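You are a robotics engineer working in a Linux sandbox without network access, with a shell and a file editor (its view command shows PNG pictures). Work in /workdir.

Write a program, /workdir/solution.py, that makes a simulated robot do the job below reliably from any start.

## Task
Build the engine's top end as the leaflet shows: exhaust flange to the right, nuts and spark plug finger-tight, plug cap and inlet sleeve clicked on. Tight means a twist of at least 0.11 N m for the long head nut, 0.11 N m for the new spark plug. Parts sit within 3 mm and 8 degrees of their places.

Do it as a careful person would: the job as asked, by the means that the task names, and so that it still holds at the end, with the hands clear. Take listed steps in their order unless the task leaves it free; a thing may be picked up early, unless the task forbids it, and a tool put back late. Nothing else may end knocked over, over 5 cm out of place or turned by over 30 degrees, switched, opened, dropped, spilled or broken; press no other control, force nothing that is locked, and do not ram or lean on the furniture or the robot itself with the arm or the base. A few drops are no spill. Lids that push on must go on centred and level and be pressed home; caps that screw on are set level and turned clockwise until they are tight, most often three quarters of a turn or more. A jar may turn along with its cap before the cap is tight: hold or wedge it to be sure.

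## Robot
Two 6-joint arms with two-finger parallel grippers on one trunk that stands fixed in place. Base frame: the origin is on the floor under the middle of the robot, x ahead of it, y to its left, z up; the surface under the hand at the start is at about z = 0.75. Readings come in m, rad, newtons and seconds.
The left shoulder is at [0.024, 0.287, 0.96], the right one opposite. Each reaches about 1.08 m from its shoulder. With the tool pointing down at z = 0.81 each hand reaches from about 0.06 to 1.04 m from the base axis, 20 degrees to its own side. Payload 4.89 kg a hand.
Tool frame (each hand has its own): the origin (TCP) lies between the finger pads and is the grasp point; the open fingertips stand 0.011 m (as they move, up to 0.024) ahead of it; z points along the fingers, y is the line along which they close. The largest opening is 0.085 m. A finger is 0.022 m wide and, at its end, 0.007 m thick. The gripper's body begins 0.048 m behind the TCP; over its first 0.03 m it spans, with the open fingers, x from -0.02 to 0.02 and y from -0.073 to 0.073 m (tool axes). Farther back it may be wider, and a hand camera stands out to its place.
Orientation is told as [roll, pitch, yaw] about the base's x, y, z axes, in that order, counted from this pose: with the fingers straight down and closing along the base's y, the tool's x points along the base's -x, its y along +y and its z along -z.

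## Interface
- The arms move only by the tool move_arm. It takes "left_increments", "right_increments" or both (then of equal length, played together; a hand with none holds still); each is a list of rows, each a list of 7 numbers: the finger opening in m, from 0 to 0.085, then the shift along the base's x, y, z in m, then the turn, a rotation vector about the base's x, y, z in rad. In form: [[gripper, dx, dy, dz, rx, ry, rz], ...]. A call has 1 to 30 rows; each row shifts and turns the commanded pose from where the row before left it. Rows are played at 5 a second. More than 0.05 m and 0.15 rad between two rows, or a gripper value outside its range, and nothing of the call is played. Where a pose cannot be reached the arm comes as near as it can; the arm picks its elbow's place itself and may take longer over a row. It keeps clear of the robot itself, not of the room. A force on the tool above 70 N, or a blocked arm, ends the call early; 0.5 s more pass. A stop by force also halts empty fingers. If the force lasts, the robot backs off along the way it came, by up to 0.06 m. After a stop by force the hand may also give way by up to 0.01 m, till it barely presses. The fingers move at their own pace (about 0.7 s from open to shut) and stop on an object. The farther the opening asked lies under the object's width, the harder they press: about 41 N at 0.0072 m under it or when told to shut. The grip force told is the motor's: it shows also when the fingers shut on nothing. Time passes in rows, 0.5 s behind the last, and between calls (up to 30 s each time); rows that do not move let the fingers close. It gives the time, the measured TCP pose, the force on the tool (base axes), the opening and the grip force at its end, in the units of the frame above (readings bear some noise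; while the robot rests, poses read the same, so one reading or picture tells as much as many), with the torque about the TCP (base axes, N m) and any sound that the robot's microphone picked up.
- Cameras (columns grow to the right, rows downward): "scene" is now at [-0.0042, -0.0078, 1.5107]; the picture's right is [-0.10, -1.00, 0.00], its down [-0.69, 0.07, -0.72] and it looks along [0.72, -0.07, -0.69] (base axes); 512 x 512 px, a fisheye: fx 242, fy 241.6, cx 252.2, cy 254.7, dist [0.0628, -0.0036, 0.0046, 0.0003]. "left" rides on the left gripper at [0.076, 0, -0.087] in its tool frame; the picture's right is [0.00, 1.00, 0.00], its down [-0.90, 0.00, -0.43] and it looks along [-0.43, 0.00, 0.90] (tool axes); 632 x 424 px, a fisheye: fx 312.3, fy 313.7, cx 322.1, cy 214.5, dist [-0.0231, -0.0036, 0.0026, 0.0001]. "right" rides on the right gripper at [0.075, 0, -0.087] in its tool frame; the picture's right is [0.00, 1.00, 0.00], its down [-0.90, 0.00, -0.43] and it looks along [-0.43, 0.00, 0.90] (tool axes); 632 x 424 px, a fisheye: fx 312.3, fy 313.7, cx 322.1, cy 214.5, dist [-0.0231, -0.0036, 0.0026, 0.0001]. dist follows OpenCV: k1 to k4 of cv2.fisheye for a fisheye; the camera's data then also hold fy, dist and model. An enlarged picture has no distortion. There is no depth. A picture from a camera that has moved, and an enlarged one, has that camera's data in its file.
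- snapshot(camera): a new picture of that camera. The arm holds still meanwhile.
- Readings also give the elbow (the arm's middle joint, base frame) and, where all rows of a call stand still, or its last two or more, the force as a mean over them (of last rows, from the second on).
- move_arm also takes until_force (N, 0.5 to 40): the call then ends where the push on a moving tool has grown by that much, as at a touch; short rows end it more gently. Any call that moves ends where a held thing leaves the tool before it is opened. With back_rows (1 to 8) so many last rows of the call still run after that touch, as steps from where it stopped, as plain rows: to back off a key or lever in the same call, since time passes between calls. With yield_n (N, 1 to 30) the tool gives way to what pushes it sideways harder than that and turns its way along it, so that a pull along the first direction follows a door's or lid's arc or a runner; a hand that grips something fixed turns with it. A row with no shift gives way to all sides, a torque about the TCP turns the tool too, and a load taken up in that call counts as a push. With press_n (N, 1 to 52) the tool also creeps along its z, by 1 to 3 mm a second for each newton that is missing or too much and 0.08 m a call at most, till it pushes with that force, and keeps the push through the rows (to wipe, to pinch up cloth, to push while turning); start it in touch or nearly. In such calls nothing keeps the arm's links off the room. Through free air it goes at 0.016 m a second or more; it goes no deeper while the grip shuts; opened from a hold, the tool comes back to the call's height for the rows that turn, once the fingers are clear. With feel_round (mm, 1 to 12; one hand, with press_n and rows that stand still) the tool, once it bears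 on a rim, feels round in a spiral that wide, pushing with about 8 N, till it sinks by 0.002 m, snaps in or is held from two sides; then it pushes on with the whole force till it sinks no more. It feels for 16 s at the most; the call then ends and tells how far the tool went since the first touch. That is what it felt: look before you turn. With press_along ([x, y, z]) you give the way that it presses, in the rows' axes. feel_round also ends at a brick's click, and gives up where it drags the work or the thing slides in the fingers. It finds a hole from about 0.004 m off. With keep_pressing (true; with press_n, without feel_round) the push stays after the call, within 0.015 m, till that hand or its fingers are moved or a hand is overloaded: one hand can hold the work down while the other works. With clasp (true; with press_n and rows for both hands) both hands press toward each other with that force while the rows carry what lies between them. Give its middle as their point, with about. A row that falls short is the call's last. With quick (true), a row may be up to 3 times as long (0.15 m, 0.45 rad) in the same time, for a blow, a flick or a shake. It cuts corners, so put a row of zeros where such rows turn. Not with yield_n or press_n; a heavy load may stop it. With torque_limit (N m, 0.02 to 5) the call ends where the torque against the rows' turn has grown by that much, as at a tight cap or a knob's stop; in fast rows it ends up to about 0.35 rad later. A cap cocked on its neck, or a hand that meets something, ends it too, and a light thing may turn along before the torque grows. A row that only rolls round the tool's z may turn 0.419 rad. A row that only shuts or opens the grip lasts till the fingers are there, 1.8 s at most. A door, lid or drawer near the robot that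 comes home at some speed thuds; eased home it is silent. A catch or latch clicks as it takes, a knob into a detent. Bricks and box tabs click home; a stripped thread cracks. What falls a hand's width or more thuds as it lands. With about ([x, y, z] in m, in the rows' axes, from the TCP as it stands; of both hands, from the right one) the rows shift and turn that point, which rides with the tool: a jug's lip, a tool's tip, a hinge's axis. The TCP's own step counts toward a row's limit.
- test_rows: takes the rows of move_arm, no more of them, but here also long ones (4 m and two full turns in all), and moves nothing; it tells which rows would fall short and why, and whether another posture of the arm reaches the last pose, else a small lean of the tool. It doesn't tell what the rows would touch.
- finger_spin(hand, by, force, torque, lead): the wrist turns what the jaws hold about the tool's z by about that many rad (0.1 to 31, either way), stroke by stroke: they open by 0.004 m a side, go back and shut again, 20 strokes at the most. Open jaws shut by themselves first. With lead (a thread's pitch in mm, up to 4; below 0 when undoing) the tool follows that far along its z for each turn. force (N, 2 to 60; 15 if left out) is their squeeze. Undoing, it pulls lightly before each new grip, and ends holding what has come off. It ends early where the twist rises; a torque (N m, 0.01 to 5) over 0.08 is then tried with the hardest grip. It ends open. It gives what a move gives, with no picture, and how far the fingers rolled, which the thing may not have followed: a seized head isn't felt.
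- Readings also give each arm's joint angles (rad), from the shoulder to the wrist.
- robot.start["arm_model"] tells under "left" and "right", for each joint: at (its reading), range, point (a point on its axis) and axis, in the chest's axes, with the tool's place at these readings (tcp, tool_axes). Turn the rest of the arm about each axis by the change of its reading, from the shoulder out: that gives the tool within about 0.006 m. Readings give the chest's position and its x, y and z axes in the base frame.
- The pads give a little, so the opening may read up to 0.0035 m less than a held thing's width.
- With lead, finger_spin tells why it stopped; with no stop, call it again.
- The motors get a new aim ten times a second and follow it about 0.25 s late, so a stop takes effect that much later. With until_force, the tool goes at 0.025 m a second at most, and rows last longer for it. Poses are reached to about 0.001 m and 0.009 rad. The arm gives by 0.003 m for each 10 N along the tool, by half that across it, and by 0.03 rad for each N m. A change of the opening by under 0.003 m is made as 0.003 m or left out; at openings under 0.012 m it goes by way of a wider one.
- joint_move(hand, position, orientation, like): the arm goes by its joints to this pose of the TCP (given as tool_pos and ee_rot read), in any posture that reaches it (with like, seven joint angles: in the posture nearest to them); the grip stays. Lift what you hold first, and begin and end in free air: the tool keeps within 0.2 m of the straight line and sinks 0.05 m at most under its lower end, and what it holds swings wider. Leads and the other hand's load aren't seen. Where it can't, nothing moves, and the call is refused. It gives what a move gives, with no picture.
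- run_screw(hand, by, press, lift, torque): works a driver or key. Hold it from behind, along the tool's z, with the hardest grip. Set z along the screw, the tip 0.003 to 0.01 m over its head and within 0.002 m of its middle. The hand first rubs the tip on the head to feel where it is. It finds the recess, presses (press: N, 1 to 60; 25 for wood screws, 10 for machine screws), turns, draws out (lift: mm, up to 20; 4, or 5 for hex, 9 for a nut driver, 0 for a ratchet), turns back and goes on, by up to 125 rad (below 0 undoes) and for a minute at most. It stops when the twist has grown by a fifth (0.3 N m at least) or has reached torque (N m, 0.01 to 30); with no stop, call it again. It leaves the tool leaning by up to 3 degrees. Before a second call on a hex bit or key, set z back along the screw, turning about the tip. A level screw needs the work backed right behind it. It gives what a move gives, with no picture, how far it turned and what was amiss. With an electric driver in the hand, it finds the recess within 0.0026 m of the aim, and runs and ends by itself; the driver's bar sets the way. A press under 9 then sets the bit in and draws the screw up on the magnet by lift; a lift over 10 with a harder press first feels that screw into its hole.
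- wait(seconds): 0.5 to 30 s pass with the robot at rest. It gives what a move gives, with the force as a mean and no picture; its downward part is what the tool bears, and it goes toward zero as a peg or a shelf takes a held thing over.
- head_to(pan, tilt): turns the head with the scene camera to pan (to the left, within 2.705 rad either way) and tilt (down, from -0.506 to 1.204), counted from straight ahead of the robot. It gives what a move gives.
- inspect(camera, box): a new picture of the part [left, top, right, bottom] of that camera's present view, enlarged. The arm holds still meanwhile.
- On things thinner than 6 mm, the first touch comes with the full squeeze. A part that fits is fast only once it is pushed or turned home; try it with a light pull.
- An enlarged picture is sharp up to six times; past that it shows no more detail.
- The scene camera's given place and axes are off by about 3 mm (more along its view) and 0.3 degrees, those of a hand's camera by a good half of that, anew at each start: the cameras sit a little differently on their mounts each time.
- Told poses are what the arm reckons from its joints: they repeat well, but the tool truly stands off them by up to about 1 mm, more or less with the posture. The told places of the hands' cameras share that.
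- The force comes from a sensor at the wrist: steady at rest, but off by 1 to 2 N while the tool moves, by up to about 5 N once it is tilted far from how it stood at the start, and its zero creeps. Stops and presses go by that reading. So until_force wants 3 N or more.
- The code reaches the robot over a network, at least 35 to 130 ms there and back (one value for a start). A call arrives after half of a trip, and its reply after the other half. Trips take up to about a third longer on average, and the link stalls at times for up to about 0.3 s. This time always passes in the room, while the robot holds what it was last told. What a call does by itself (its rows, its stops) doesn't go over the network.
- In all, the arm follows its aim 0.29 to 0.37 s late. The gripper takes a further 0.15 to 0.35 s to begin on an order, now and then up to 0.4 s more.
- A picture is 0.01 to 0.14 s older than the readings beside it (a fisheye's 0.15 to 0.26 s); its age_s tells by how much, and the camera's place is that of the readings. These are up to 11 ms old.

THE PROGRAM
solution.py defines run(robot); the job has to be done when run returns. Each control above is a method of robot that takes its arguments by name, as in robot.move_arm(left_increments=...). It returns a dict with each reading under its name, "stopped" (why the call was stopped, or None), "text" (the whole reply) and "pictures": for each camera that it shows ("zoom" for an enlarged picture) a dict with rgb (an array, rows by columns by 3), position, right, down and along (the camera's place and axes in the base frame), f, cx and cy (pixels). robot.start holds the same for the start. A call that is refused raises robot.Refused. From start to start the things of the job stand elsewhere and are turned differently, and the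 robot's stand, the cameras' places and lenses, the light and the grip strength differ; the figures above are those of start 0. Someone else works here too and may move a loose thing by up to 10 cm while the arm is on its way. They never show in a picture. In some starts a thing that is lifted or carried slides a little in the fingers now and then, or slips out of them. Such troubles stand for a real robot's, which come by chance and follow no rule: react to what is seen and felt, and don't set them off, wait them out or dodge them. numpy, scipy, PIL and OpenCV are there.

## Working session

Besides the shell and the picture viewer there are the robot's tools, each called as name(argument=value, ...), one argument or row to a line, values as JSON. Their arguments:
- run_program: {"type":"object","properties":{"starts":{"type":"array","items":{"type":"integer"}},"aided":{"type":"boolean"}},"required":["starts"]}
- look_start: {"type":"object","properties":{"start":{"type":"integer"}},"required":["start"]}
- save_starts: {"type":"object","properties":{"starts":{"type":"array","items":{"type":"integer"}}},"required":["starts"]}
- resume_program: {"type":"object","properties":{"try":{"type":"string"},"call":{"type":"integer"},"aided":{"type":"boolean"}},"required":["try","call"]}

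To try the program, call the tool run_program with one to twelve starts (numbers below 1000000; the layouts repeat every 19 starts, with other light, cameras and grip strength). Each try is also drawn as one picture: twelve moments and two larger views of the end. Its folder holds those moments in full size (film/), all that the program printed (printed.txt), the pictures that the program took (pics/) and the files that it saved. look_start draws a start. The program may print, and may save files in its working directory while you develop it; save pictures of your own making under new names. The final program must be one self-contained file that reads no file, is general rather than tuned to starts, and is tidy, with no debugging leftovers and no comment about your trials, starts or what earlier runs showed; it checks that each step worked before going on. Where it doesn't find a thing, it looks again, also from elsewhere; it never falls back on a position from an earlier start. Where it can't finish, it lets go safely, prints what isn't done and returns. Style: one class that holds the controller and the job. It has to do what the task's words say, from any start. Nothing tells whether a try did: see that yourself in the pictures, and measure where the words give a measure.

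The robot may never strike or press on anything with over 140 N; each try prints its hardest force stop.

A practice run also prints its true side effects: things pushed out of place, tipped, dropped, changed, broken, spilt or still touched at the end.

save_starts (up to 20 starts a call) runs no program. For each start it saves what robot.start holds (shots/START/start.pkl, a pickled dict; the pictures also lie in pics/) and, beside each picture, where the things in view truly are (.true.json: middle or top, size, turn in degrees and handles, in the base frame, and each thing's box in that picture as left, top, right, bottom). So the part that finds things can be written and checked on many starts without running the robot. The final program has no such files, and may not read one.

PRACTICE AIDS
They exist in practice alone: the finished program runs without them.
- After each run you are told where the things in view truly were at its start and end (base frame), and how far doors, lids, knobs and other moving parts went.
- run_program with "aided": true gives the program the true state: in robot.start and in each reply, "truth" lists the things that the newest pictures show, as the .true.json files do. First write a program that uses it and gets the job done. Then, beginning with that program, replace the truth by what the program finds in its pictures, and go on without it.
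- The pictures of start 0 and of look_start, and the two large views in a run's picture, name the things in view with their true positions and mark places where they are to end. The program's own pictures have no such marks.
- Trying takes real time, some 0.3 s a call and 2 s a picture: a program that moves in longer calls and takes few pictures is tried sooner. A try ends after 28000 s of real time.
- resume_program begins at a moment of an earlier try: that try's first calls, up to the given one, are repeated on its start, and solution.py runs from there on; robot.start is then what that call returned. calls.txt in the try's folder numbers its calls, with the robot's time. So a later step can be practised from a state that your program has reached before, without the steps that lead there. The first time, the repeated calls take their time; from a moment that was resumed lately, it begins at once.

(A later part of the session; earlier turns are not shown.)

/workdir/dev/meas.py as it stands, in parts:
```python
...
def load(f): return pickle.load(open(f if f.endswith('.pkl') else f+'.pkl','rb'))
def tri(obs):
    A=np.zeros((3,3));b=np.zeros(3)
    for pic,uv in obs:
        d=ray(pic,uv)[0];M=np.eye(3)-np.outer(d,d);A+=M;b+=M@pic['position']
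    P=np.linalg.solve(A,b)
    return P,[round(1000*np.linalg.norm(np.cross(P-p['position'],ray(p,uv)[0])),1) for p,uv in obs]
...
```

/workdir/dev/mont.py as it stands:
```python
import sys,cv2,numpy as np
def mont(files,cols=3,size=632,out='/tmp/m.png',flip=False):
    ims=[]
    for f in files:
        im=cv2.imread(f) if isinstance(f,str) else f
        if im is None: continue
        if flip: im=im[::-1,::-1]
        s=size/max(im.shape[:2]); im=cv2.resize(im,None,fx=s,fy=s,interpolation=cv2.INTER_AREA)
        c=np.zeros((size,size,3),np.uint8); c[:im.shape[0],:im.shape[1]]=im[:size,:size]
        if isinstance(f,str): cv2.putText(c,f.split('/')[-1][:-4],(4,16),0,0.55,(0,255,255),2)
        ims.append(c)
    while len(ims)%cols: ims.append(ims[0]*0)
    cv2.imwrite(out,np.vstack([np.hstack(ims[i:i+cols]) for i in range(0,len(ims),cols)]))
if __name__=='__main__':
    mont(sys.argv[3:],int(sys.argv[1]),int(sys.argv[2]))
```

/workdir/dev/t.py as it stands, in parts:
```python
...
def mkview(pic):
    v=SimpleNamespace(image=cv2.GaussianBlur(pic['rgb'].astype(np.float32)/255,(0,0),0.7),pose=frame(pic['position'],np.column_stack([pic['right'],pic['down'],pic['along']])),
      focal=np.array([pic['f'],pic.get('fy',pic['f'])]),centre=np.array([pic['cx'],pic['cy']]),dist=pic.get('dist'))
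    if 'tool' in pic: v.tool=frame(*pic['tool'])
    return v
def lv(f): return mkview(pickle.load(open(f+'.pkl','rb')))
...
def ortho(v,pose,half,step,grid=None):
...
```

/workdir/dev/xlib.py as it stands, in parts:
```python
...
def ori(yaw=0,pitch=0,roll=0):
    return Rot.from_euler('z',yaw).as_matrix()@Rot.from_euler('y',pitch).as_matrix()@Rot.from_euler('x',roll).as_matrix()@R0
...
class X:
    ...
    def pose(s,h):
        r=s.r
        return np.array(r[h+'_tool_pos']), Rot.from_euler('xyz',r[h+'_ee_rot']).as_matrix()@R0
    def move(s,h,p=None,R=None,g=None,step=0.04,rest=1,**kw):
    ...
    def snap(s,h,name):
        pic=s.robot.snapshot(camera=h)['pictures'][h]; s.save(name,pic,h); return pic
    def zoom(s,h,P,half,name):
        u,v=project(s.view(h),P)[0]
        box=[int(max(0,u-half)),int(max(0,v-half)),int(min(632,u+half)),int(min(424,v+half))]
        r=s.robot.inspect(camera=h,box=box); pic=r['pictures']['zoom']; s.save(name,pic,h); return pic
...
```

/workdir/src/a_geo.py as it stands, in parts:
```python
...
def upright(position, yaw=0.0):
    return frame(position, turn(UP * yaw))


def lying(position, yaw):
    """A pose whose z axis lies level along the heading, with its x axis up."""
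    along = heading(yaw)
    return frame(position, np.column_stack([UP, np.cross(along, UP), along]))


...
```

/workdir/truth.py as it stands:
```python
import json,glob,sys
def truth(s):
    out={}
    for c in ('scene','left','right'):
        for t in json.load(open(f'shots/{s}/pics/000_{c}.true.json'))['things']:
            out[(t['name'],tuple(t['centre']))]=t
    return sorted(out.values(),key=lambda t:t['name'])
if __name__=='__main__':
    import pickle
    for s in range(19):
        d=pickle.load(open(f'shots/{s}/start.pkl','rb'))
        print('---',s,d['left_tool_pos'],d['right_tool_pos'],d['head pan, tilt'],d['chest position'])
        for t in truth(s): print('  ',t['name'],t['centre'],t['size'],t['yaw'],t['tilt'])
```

View /tmp/m.png

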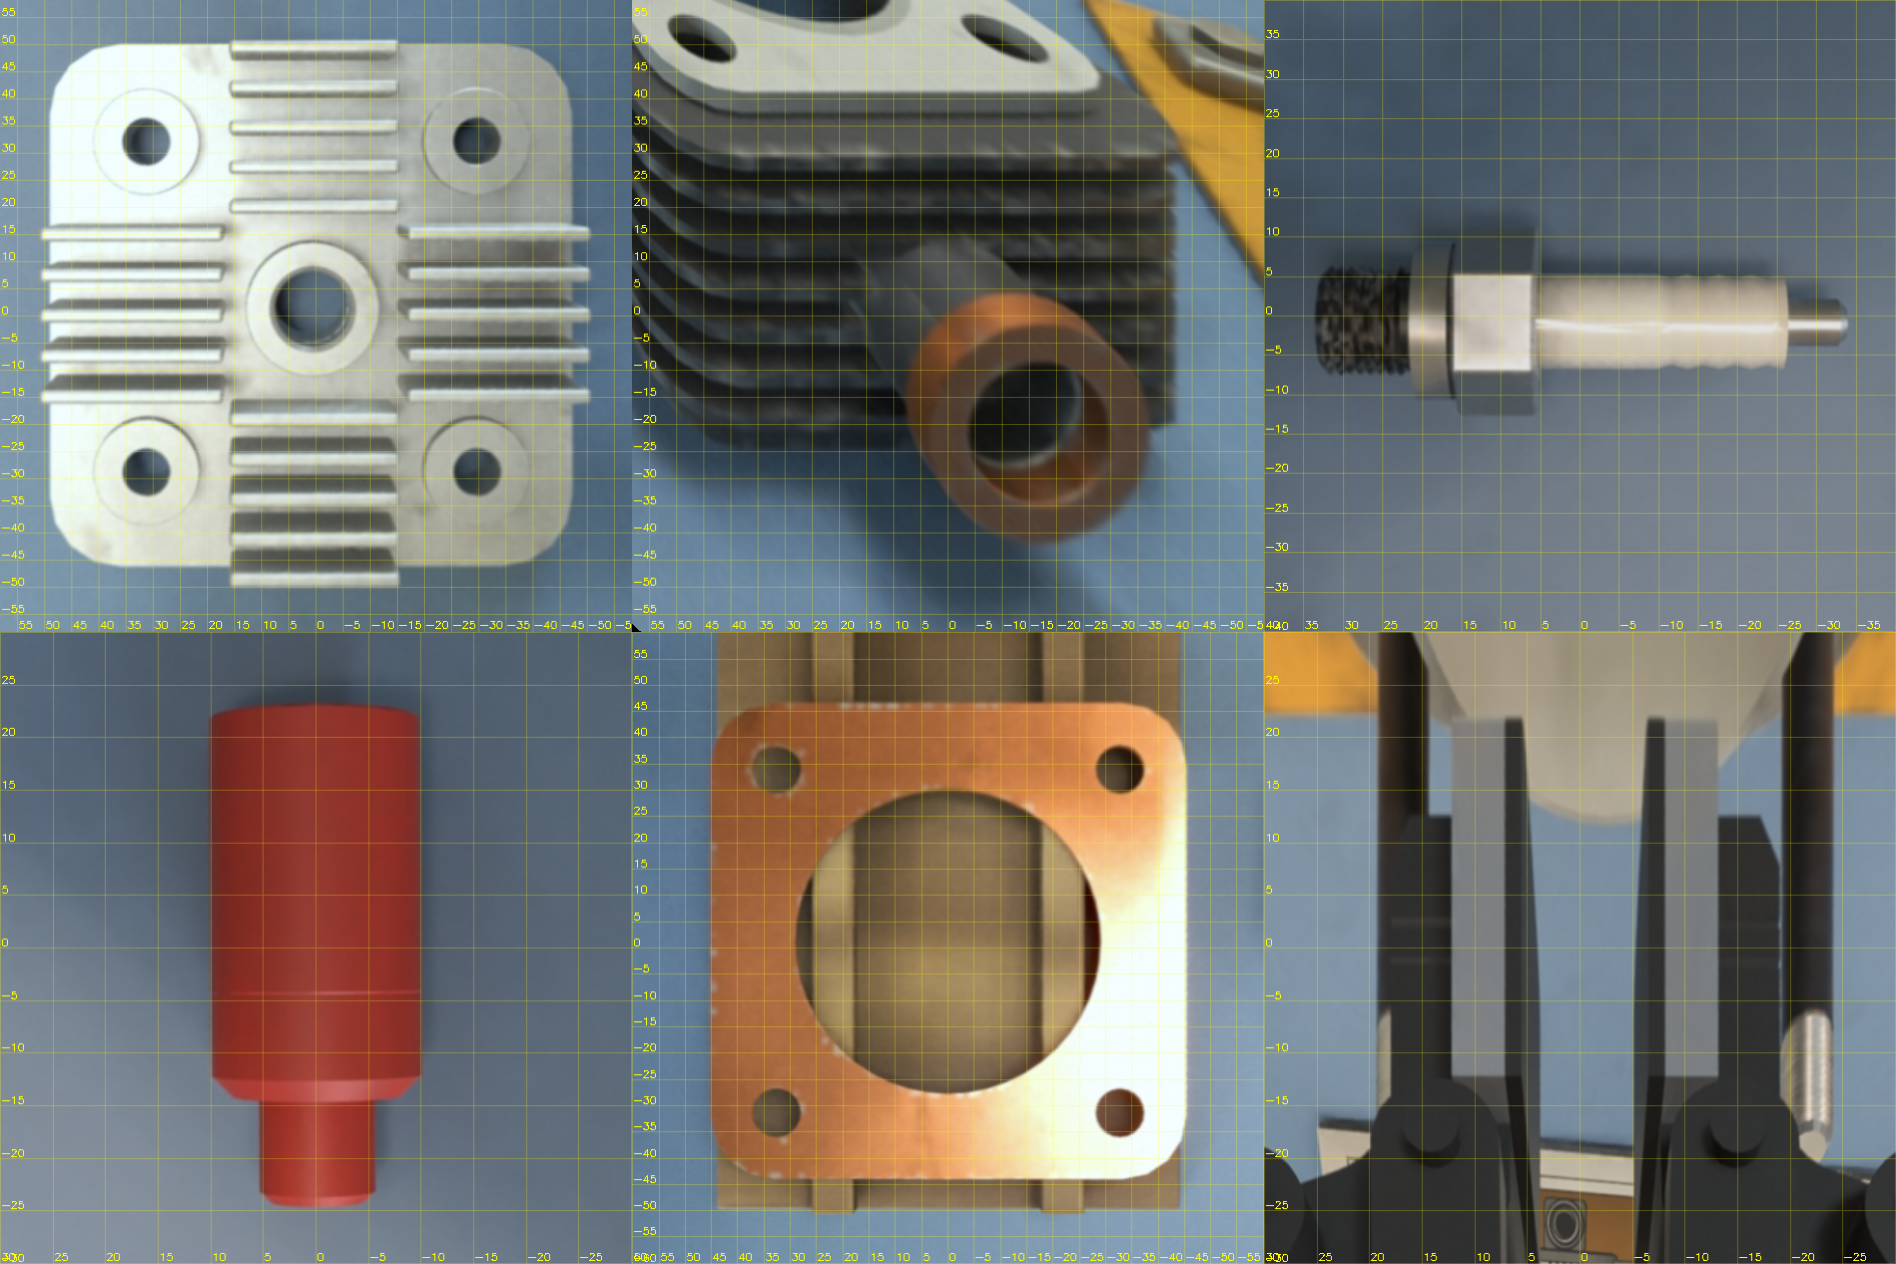

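```bash
cd /workdir && cat > solution.py <<'E'
import sys,time; sys.path.insert(0,'/workdir/dev')
from xlib import *
np.set_printoptions(precision=2,suppress=True,linewidth=200)
def run(robot):
    x=X(robot)
    x.move('left',[0.45,0.33,1.10])
    x.move('right',[0.7747,-0.0715,0.97],ori(),rest=3)
    cmd=np.zeros(3); p0=x.pose('right')[0]
    def rows(ds):
        nonlocal cmd
        x.r=robot.move_arm(right_increments=[[0.085,*(np.array(d)*1e-3),0,0,0] for d in ds]); cmd=cmd+np.sum(ds,0)
        return (x.pose('right')[0]-p0)*1000
    for ax in (1,0):
        out=[]
        for s in [0.3]*7+[-0.3]*10:
            d=np.zeros(3); d[ax]=s; m=rows([d]); out.append((round(cmd[ax],1),round(m[ax],1)))
        print(ax,' '.join(f'{a}:{b}' for a,b in out))
    rng=np.random.default_rng(0)
    for mode in ('plain','rest','dither','same'):
        errs=[]
        for i in range(7):
            d=rng.uniform(-20,20,3)-cmd*0.5
            ds=[d/2,d/2]
            if mode=='rest': ds+=[[0,0,0]]*6
            if mode=='dither':
                a=[0,2,-1.5,1.0,-0.7,0.4,-0.2,0]; ds+=[np.array([1,1,1])*(q-p) for p,q in zip(a,a[1:])]
            if mode=='same': ds+=[[0,-3,6],[0,0,0],[0,1,-2],[0,1,-2],[0,0.5,-1],[0,0.5,-1]]
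            errs.append(rows(ds)-cmd)
        print(mode,np.mean(errs,0),np.std(errs,0),np.array(errs)[:,1])
    x.move('right',[0.6,-0.4,1.05],ori())
    x.move('left',[0.70,0.265,0.85],ori(1.57))
    x.move('left',[0.70,0.265,0.80],ori(1.57))
    for i in range(20):
        r=x.move('left',x.pose('left')[0]+[0.006,0,0],step=0.002,rest=0)
        if r['stopped']: break
    print(i,r['left_tool_pos'],r['left_joint angles'])
    x.move('left',[0.70,0.265,0.85],ori(1.57))
    x.move('left',[0.62,0.25,0.95],ori(0.8,-0.5)); x.snap('left','p0')
    x.move('left',[0.74,0.15,0.95],ori(1.57,-0.5)); x.snap('left','p1')
    x.move('left',[0.55,0.38,0.95],ori(0,-0.5)); x.snap('left','p2')
E
```

```text
(no output)
```

run_program(
  starts=[0],
)

```text
start 0: the program ran to its end; ended at 137 s after 88 calls; force stops 0; side effects: none; picture: runs/005_start0/film.png
truly, at the start (base frame, m): green foot gasket middle [0.805, 0.265, 0.763], turned -90.0 degrees; cylinder barrel middle [0.687, 0.119, 0.785], turned -142.0 degrees; copper head gasket middle [0.682, 0.265, 0.763], turned -90.0 degrees; cylinder head middle [0.855, 0.105, 0.765], turned 160.0 degrees; hollow dowel middle [0.664, -0.312, 0.758], turned -89.0 degrees; hollow dowel middle [0.685, -0.345, 0.758], turned 71.0 degrees; head washer middle [0.743, -0.218, 0.763], turned -90.0 degrees; head washer middle [0.651, -0.218, 0.763], turned -90.0 degrees; head washer middle [0.697, -0.218, 0.763], turned -90.0 degrees; head washer middle [0.789, -0.218, 0.763], turned -90.0 degrees; long head nut middle [0.622, -0.158, 0.756], turned 84.0 degrees; long head nut middle [0.646, -0.271, 0.756], turned 130.0 degrees; long head nut middle [0.85, -0.34, 0.756], turned 0.0 degrees; long head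 nut middle [0.819, -0.275, 0.756], turned 53.0 degrees; new spark plug middle [0.683, -0.541, 0.76], turned -117.0 degrees; red plug cap middle [0.788, -0.367, 0.76], turned -49.0 degrees
truly, at the end (base frame, m): green foot gasket middle [0.805, 0.265, 0.763], turned -90.0 degrees; cylinder barrel middle [0.687, 0.119, 0.785], turned -142.0 degrees; copper head gasket middle [0.682, 0.265, 0.763], turned -90.0 degrees; cylinder head middle [0.855, 0.105, 0.765], turned 160.0 degrees; hollow dowel middle [0.664, -0.312, 0.758], turned -89.0 degrees; hollow dowel middle [0.685, -0.345, 0.758], turned 71.0 degrees; head washer middle [0.743, -0.218, 0.763], turned -90.0 degrees; head washer middle [0.651, -0.218, 0.763], turned -90.0 degrees; head washer middle [0.697, -0.218, 0.763], turned -90.0 degrees; head washer middle [0.789, -0.218, 0.763], turned -90.0 degrees; long head nut middle [0.622, -0.158, 0.756], turned 84.0 degrees; long head nut middle [0.646, -0.271, 0.756], turned 130.0 degrees; long head nut middle [0.85, -0.34, 0.756], turned 0.0 degrees; long head nut middle [0.819, -0.275, 0.756], turned 53.0 degrees; new spark plug middle [0.683, -0.541, 0.76], turned -117.0 degrees; red plug cap middle [0.788, -0.367, 0.76], turned -49.0 degrees
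1 0.3:0.0 0.6:0.0 0.9:1.0 1.2:1.0 1.5:1.0 1.8:2.0 2.1:1.9 1.8:1.9 1.5:1.9 1.2:1.0 0.9:1.0 0.6:1.0 0.3:-0.1 -0.0:0.0 -0.3:0.0 -0.6:-1.2 -0.9:-1.1
0 0.3:0.0 0.6:0.0 0.9:0.9 1.2:0.9 1.5:0.9 1.8:1.9 2.1:1.8 1.8:1.8 1.5:1.8 1.2:1.8 0.9:0.7 0.6:0.7 0.3:0.7 -0.0:-0.4 -0.3:-0.4 -0.6:-0.4 -0.9:-1.1
plain [-0.12  0.04 -0.12] [0.3  0.16 0.29] [-0.04  0.2  -0.23  0.25 -0.12  0.11  0.1 ]
rest [-0.3   0.01  0.08] [0.26 0.15 0.24] [-0.18  0.17 -0.14  0.12  0.15 -0.16  0.11]
dither [-0.61 -0.01  0.03] [0.27 0.26 0.2 ] [ 0.39  0.16  0.22 -0.05 -0.14 -0.34 -0.31]
same [-0.32 -0.03 -0.15] [0.19 0.19 0.25] [-0.05 -0.41  0.23 -0.02 -0.12  0.14  0.05]
STOP stopped in row 4 (left hand): the arm was blocked (forearm on something outside); the commanded pose is now the measured one
13 [0.7654, 0.2634, 0.7987] [0.031, 0.756, 0.0, 1.436, 2.192, 1.571, 1.6]
```

```bash
cd /workdir/runs/005_start0; python3 ../../dev/mont.py 3 632 p0.png p1.png p2.png; python3 -c "
import cv2
cv2.imwrite('/tmp/m.png',cv2.imread('/tmp/m.png')[:424])"
```

```text
(no output)
```

View /tmp/m.png

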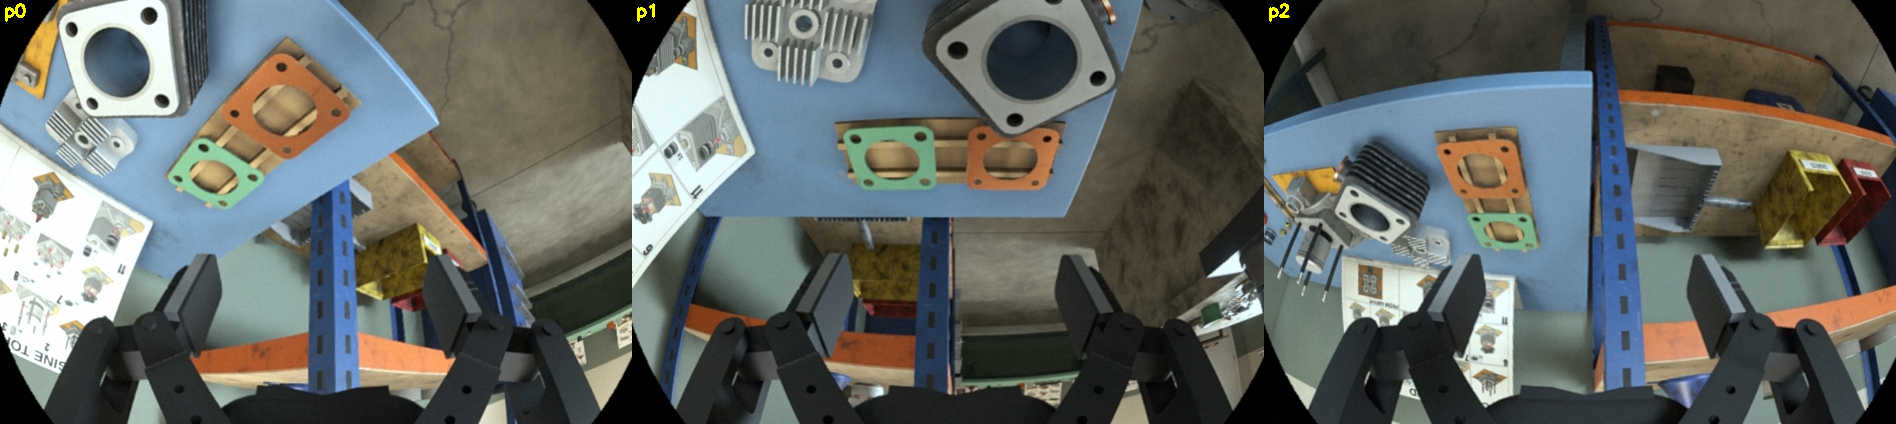

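```bash
cd /workdir && cat > solution.py <<'E'
import sys,time; sys.path.insert(0,'/workdir/dev')
from xlib import *
def run(robot):
    x=X(robot)
    x.move('left',[0.55,0.25,1.15],ori(-1.57,-0.3))
    x.move('left',[0.55,0.22,1.12],ori(-1.57,-1.05))
    k=0
    for yaw,g in [(0,0.085),(-1.57,0.085),(-1.57,0.02),(1.57,0.02)]:
        x.move('right',[0.55,-0.16,1.0],ori(yaw),g=g,rest=4)
        pic=x.zoom('left',[0.55,-0.16,1.10],120,f'g{k}')
        pickle.dump(x.pose('right'),open(f'gp{k}.pkl','wb')); k+=1
    x.move('left',[0.45,0.3,1.15],ori(0,0))
    x.move('right',[0.85,-0.35,1.0],ori(0,0),g=0.085)
    x.move('right',[0.98,-0.36,0.92],ori(1.2,-0.9)); x.snap('right','side')
    x.move('right',[0.8,-0.25,1.05],ori(0,-0.4)); x.snap('right','front')
E
```

```text
(no output)
```

run_program(
  starts=[0],
)

```text
start 0: the program ran to its end; ended at 38 s after 17 calls; force stops 0; side effects: none; picture: runs/006_start0/film.png
truly, at the start (base frame, m): green foot gasket middle [0.805, 0.265, 0.763], turned -90.0 degrees; cylinder barrel middle [0.687, 0.119, 0.785], turned -142.0 degrees; copper head gasket middle [0.682, 0.265, 0.763], turned -90.0 degrees; cylinder head middle [0.855, 0.105, 0.765], turned 160.0 degrees; hollow dowel middle [0.664, -0.312, 0.758], turned -89.0 degrees; hollow dowel middle [0.685, -0.345, 0.758], turned 71.0 degrees; head washer middle [0.743, -0.218, 0.763], turned -90.0 degrees; head washer middle [0.651, -0.218, 0.763], turned -90.0 degrees; head washer middle [0.697, -0.218, 0.763], turned -90.0 degrees; head washer middle [0.789, -0.218, 0.763], turned -90.0 degrees; long head nut middle [0.622, -0.158, 0.756], turned 84.0 degrees; long head nut middle [0.646, -0.271, 0.756], turned 130.0 degrees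; long head nut middle [0.85, -0.34, 0.756], turned 0.0 degrees; long head nut middle [0.819, -0.275, 0.756], turned 53.0 degrees; new spark plug middle [0.683, -0.541, 0.76], turned -117.0 degrees; red plug cap middle [0.788, -0.367, 0.76], turned -49.0 degrees
truly, at the end (base frame, m): green foot gasket middle [0.805, 0.265, 0.763], turned -90.0 degrees; cylinder barrel middle [0.687, 0.119, 0.785], turned -142.0 degrees; copper head gasket middle [0.682, 0.265, 0.763], turned -90.0 degrees; cylinder head middle [0.855, 0.105, 0.765], turned 160.0 degrees; hollow dowel middle [0.664, -0.312, 0.758], turned -89.0 degrees; hollow dowel middle [0.685, -0.345, 0.758], turned 71.0 degrees; head washer middle [0.743, -0.218, 0.763], turned -90.0 degrees; head washer middle [0.651, -0.218, 0.763], turned -90.0 degrees; head washer middle [0.697, -0.218, 0.763], turned -90.0 degrees; head washer middle [0.789, -0.218, 0.763], turned -90.0 degrees; long head nut middle [0.622, -0.158, 0.756], turned 84.0 degrees; long head nut middle [0.646, -0.271, 0.756], turned 130.0 degrees; long head nut middle [0.85, -0.34, 0.756], turned 0.0 degrees; long head nut middle [0.819, -0.275, 0.756], turned 53.0 degrees; new spark plug middle [0.683, -0.541, 0.76], turned -117.0 degrees; red plug cap middle [0.788, -0.367, 0.76], turned -49.0 degrees
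```

```bash
cd /workdir/dev && python3 - <<'E'
from t import *
d='/workdir/runs/006_start0/'
ims=[]
for k in range(3):
    v=lv(d+f'g{k}'); p,R=pickle.load(open(d+f'gp{k}.pkl','rb'))
    ims.append(ortho(v,lying(p+[0,0,0.1],np.pi/2),0.15,0.000475,0.02))
ims.append(cv2.imread(d+'side.png')); ims.append(cv2.imread(d+'front.png'))
ims.append(ortho(lv(d+'front'),upright([0.95,-0.1,0.75]),0.25,0.0008,0.05))
mont(ims,3,632)
E
```

```text
(no output)
```

View /tmp/m.png

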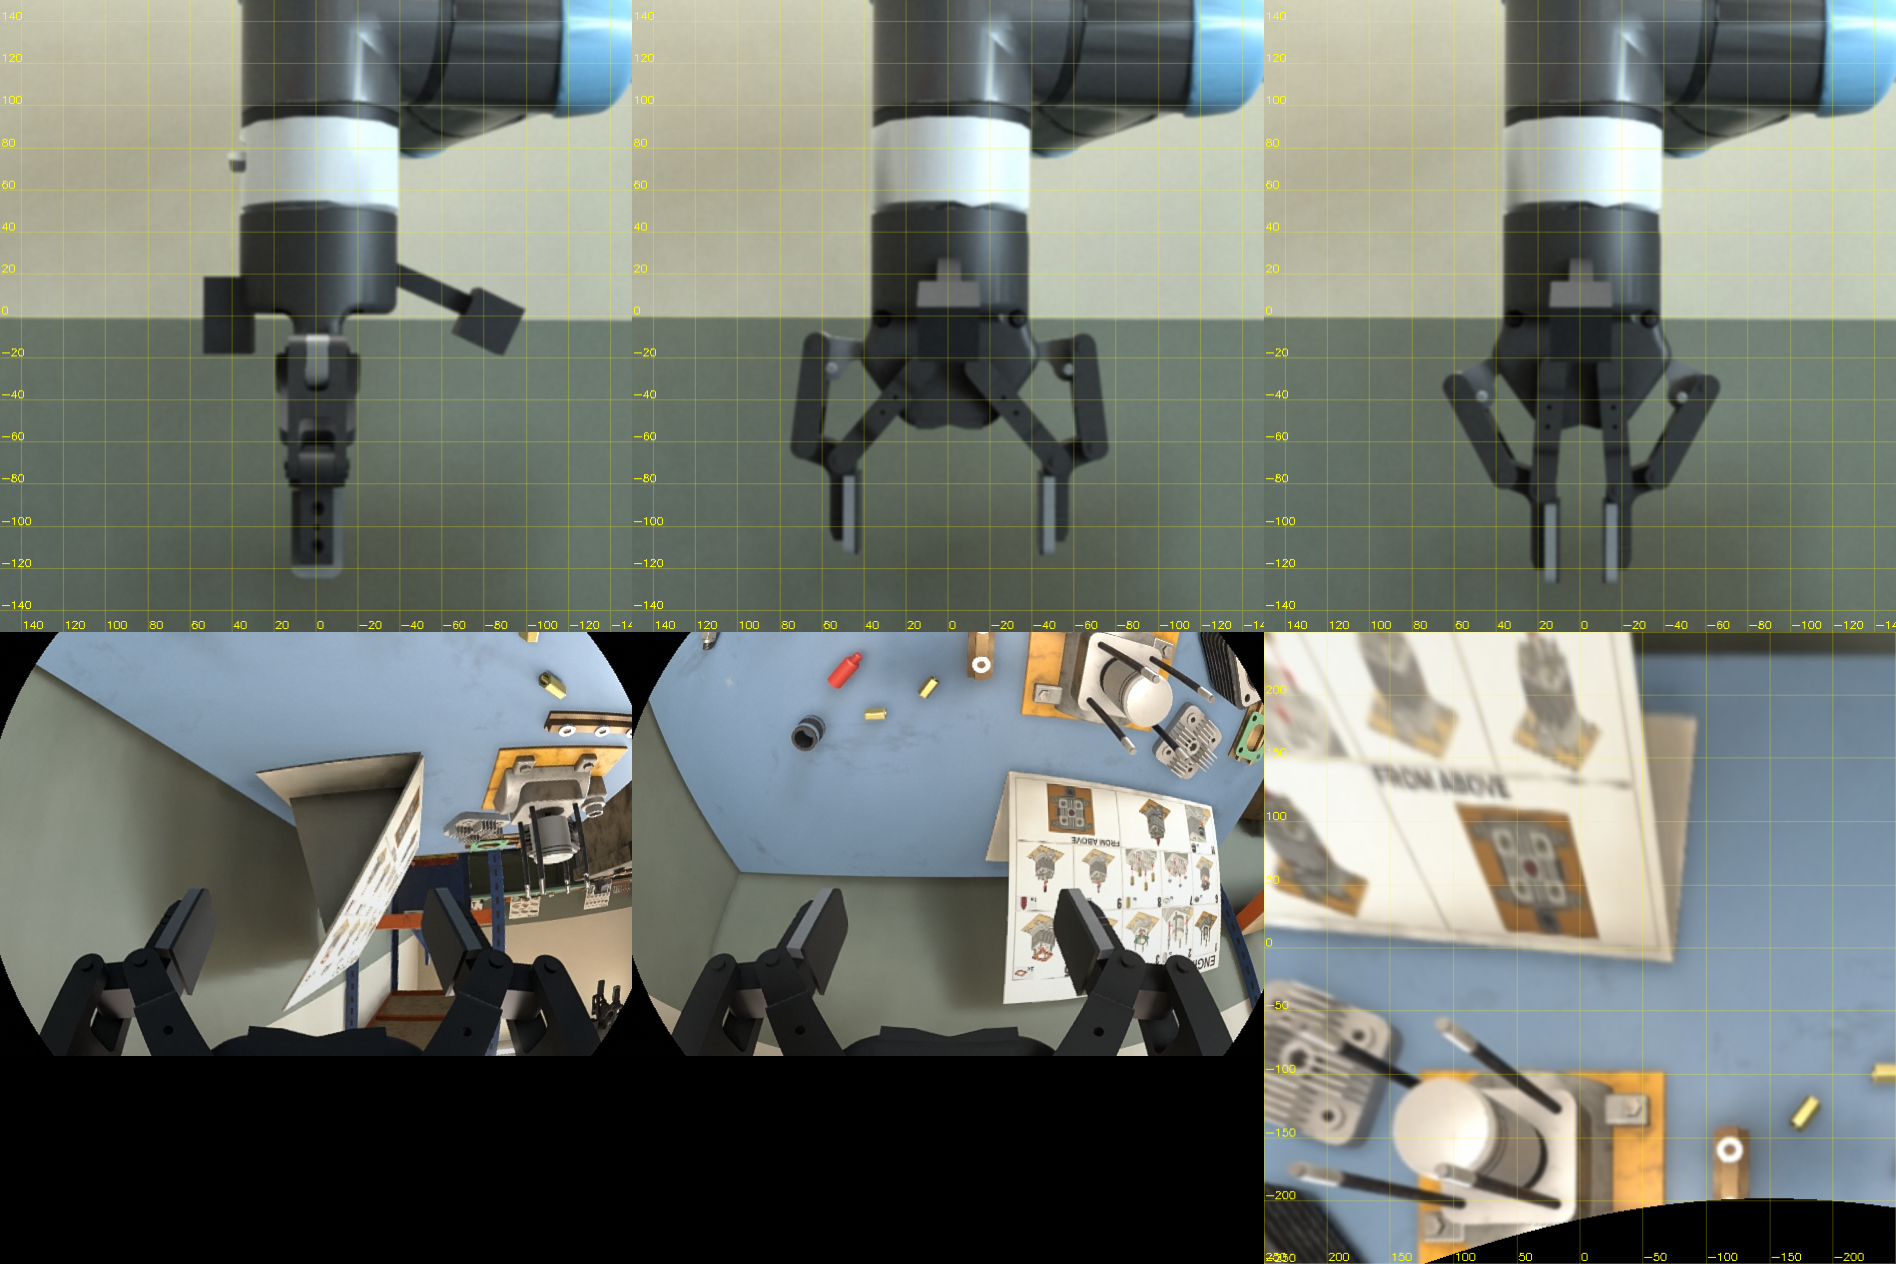

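```bash
cd /workdir/dev && python3 - <<'E'
from t import *
import meas
a=meas.load('/workdir/runs/006_start0/front'); b=meas.load('/workdir/runs/006_start0/side')
print('top corner',meas.tri([(a,[372,371]),(b,[284,378])]),'foot',meas.tri([(a,[378,140]),(b,[421,121])]))
sys.path.insert(0,'/workdir'); os.chdir('/workdir')
from truth import truth
ims=[]
for s in range(19):
    w=[t for t in truth(s) if t['name']=='copper head gasket'][0]['centre']
    sh=np.round((np.array(w[:2])-[.682,.265])/.05)*.05
    v=mkview(pickle.load(open(f'shots/{s}/start.pkl','rb'))['pictures']['scene'])
    im=ortho(v,upright([0.8+sh[0],-0.17+sh[1],0.755]),0.6,0.002)[190:425]
    cv2.putText(im,str(s),(5,20),0,0.7,(0,0,255),2); ims.append(im)
mean=np.mean(ims,0).astype(np.uint8)
cv2.imwrite('/tmp/m.png',np.vstack([np.hstack([cv2.resize(mean,None,fx=2,fy=2),np.vstack([ims[9],ims[13]])]),np.hstack([ims[4],ims[12],ims[7]])]))
E
```

```text
top corner (array([ 1.0889, -0.1858,  1.0151]), [np.float64(0.3), np.float64(0.3)]) foot (array([ 0.9414, -0.1707,  0.7505]), [np.float64(0.8), np.float64(0.8)])
```

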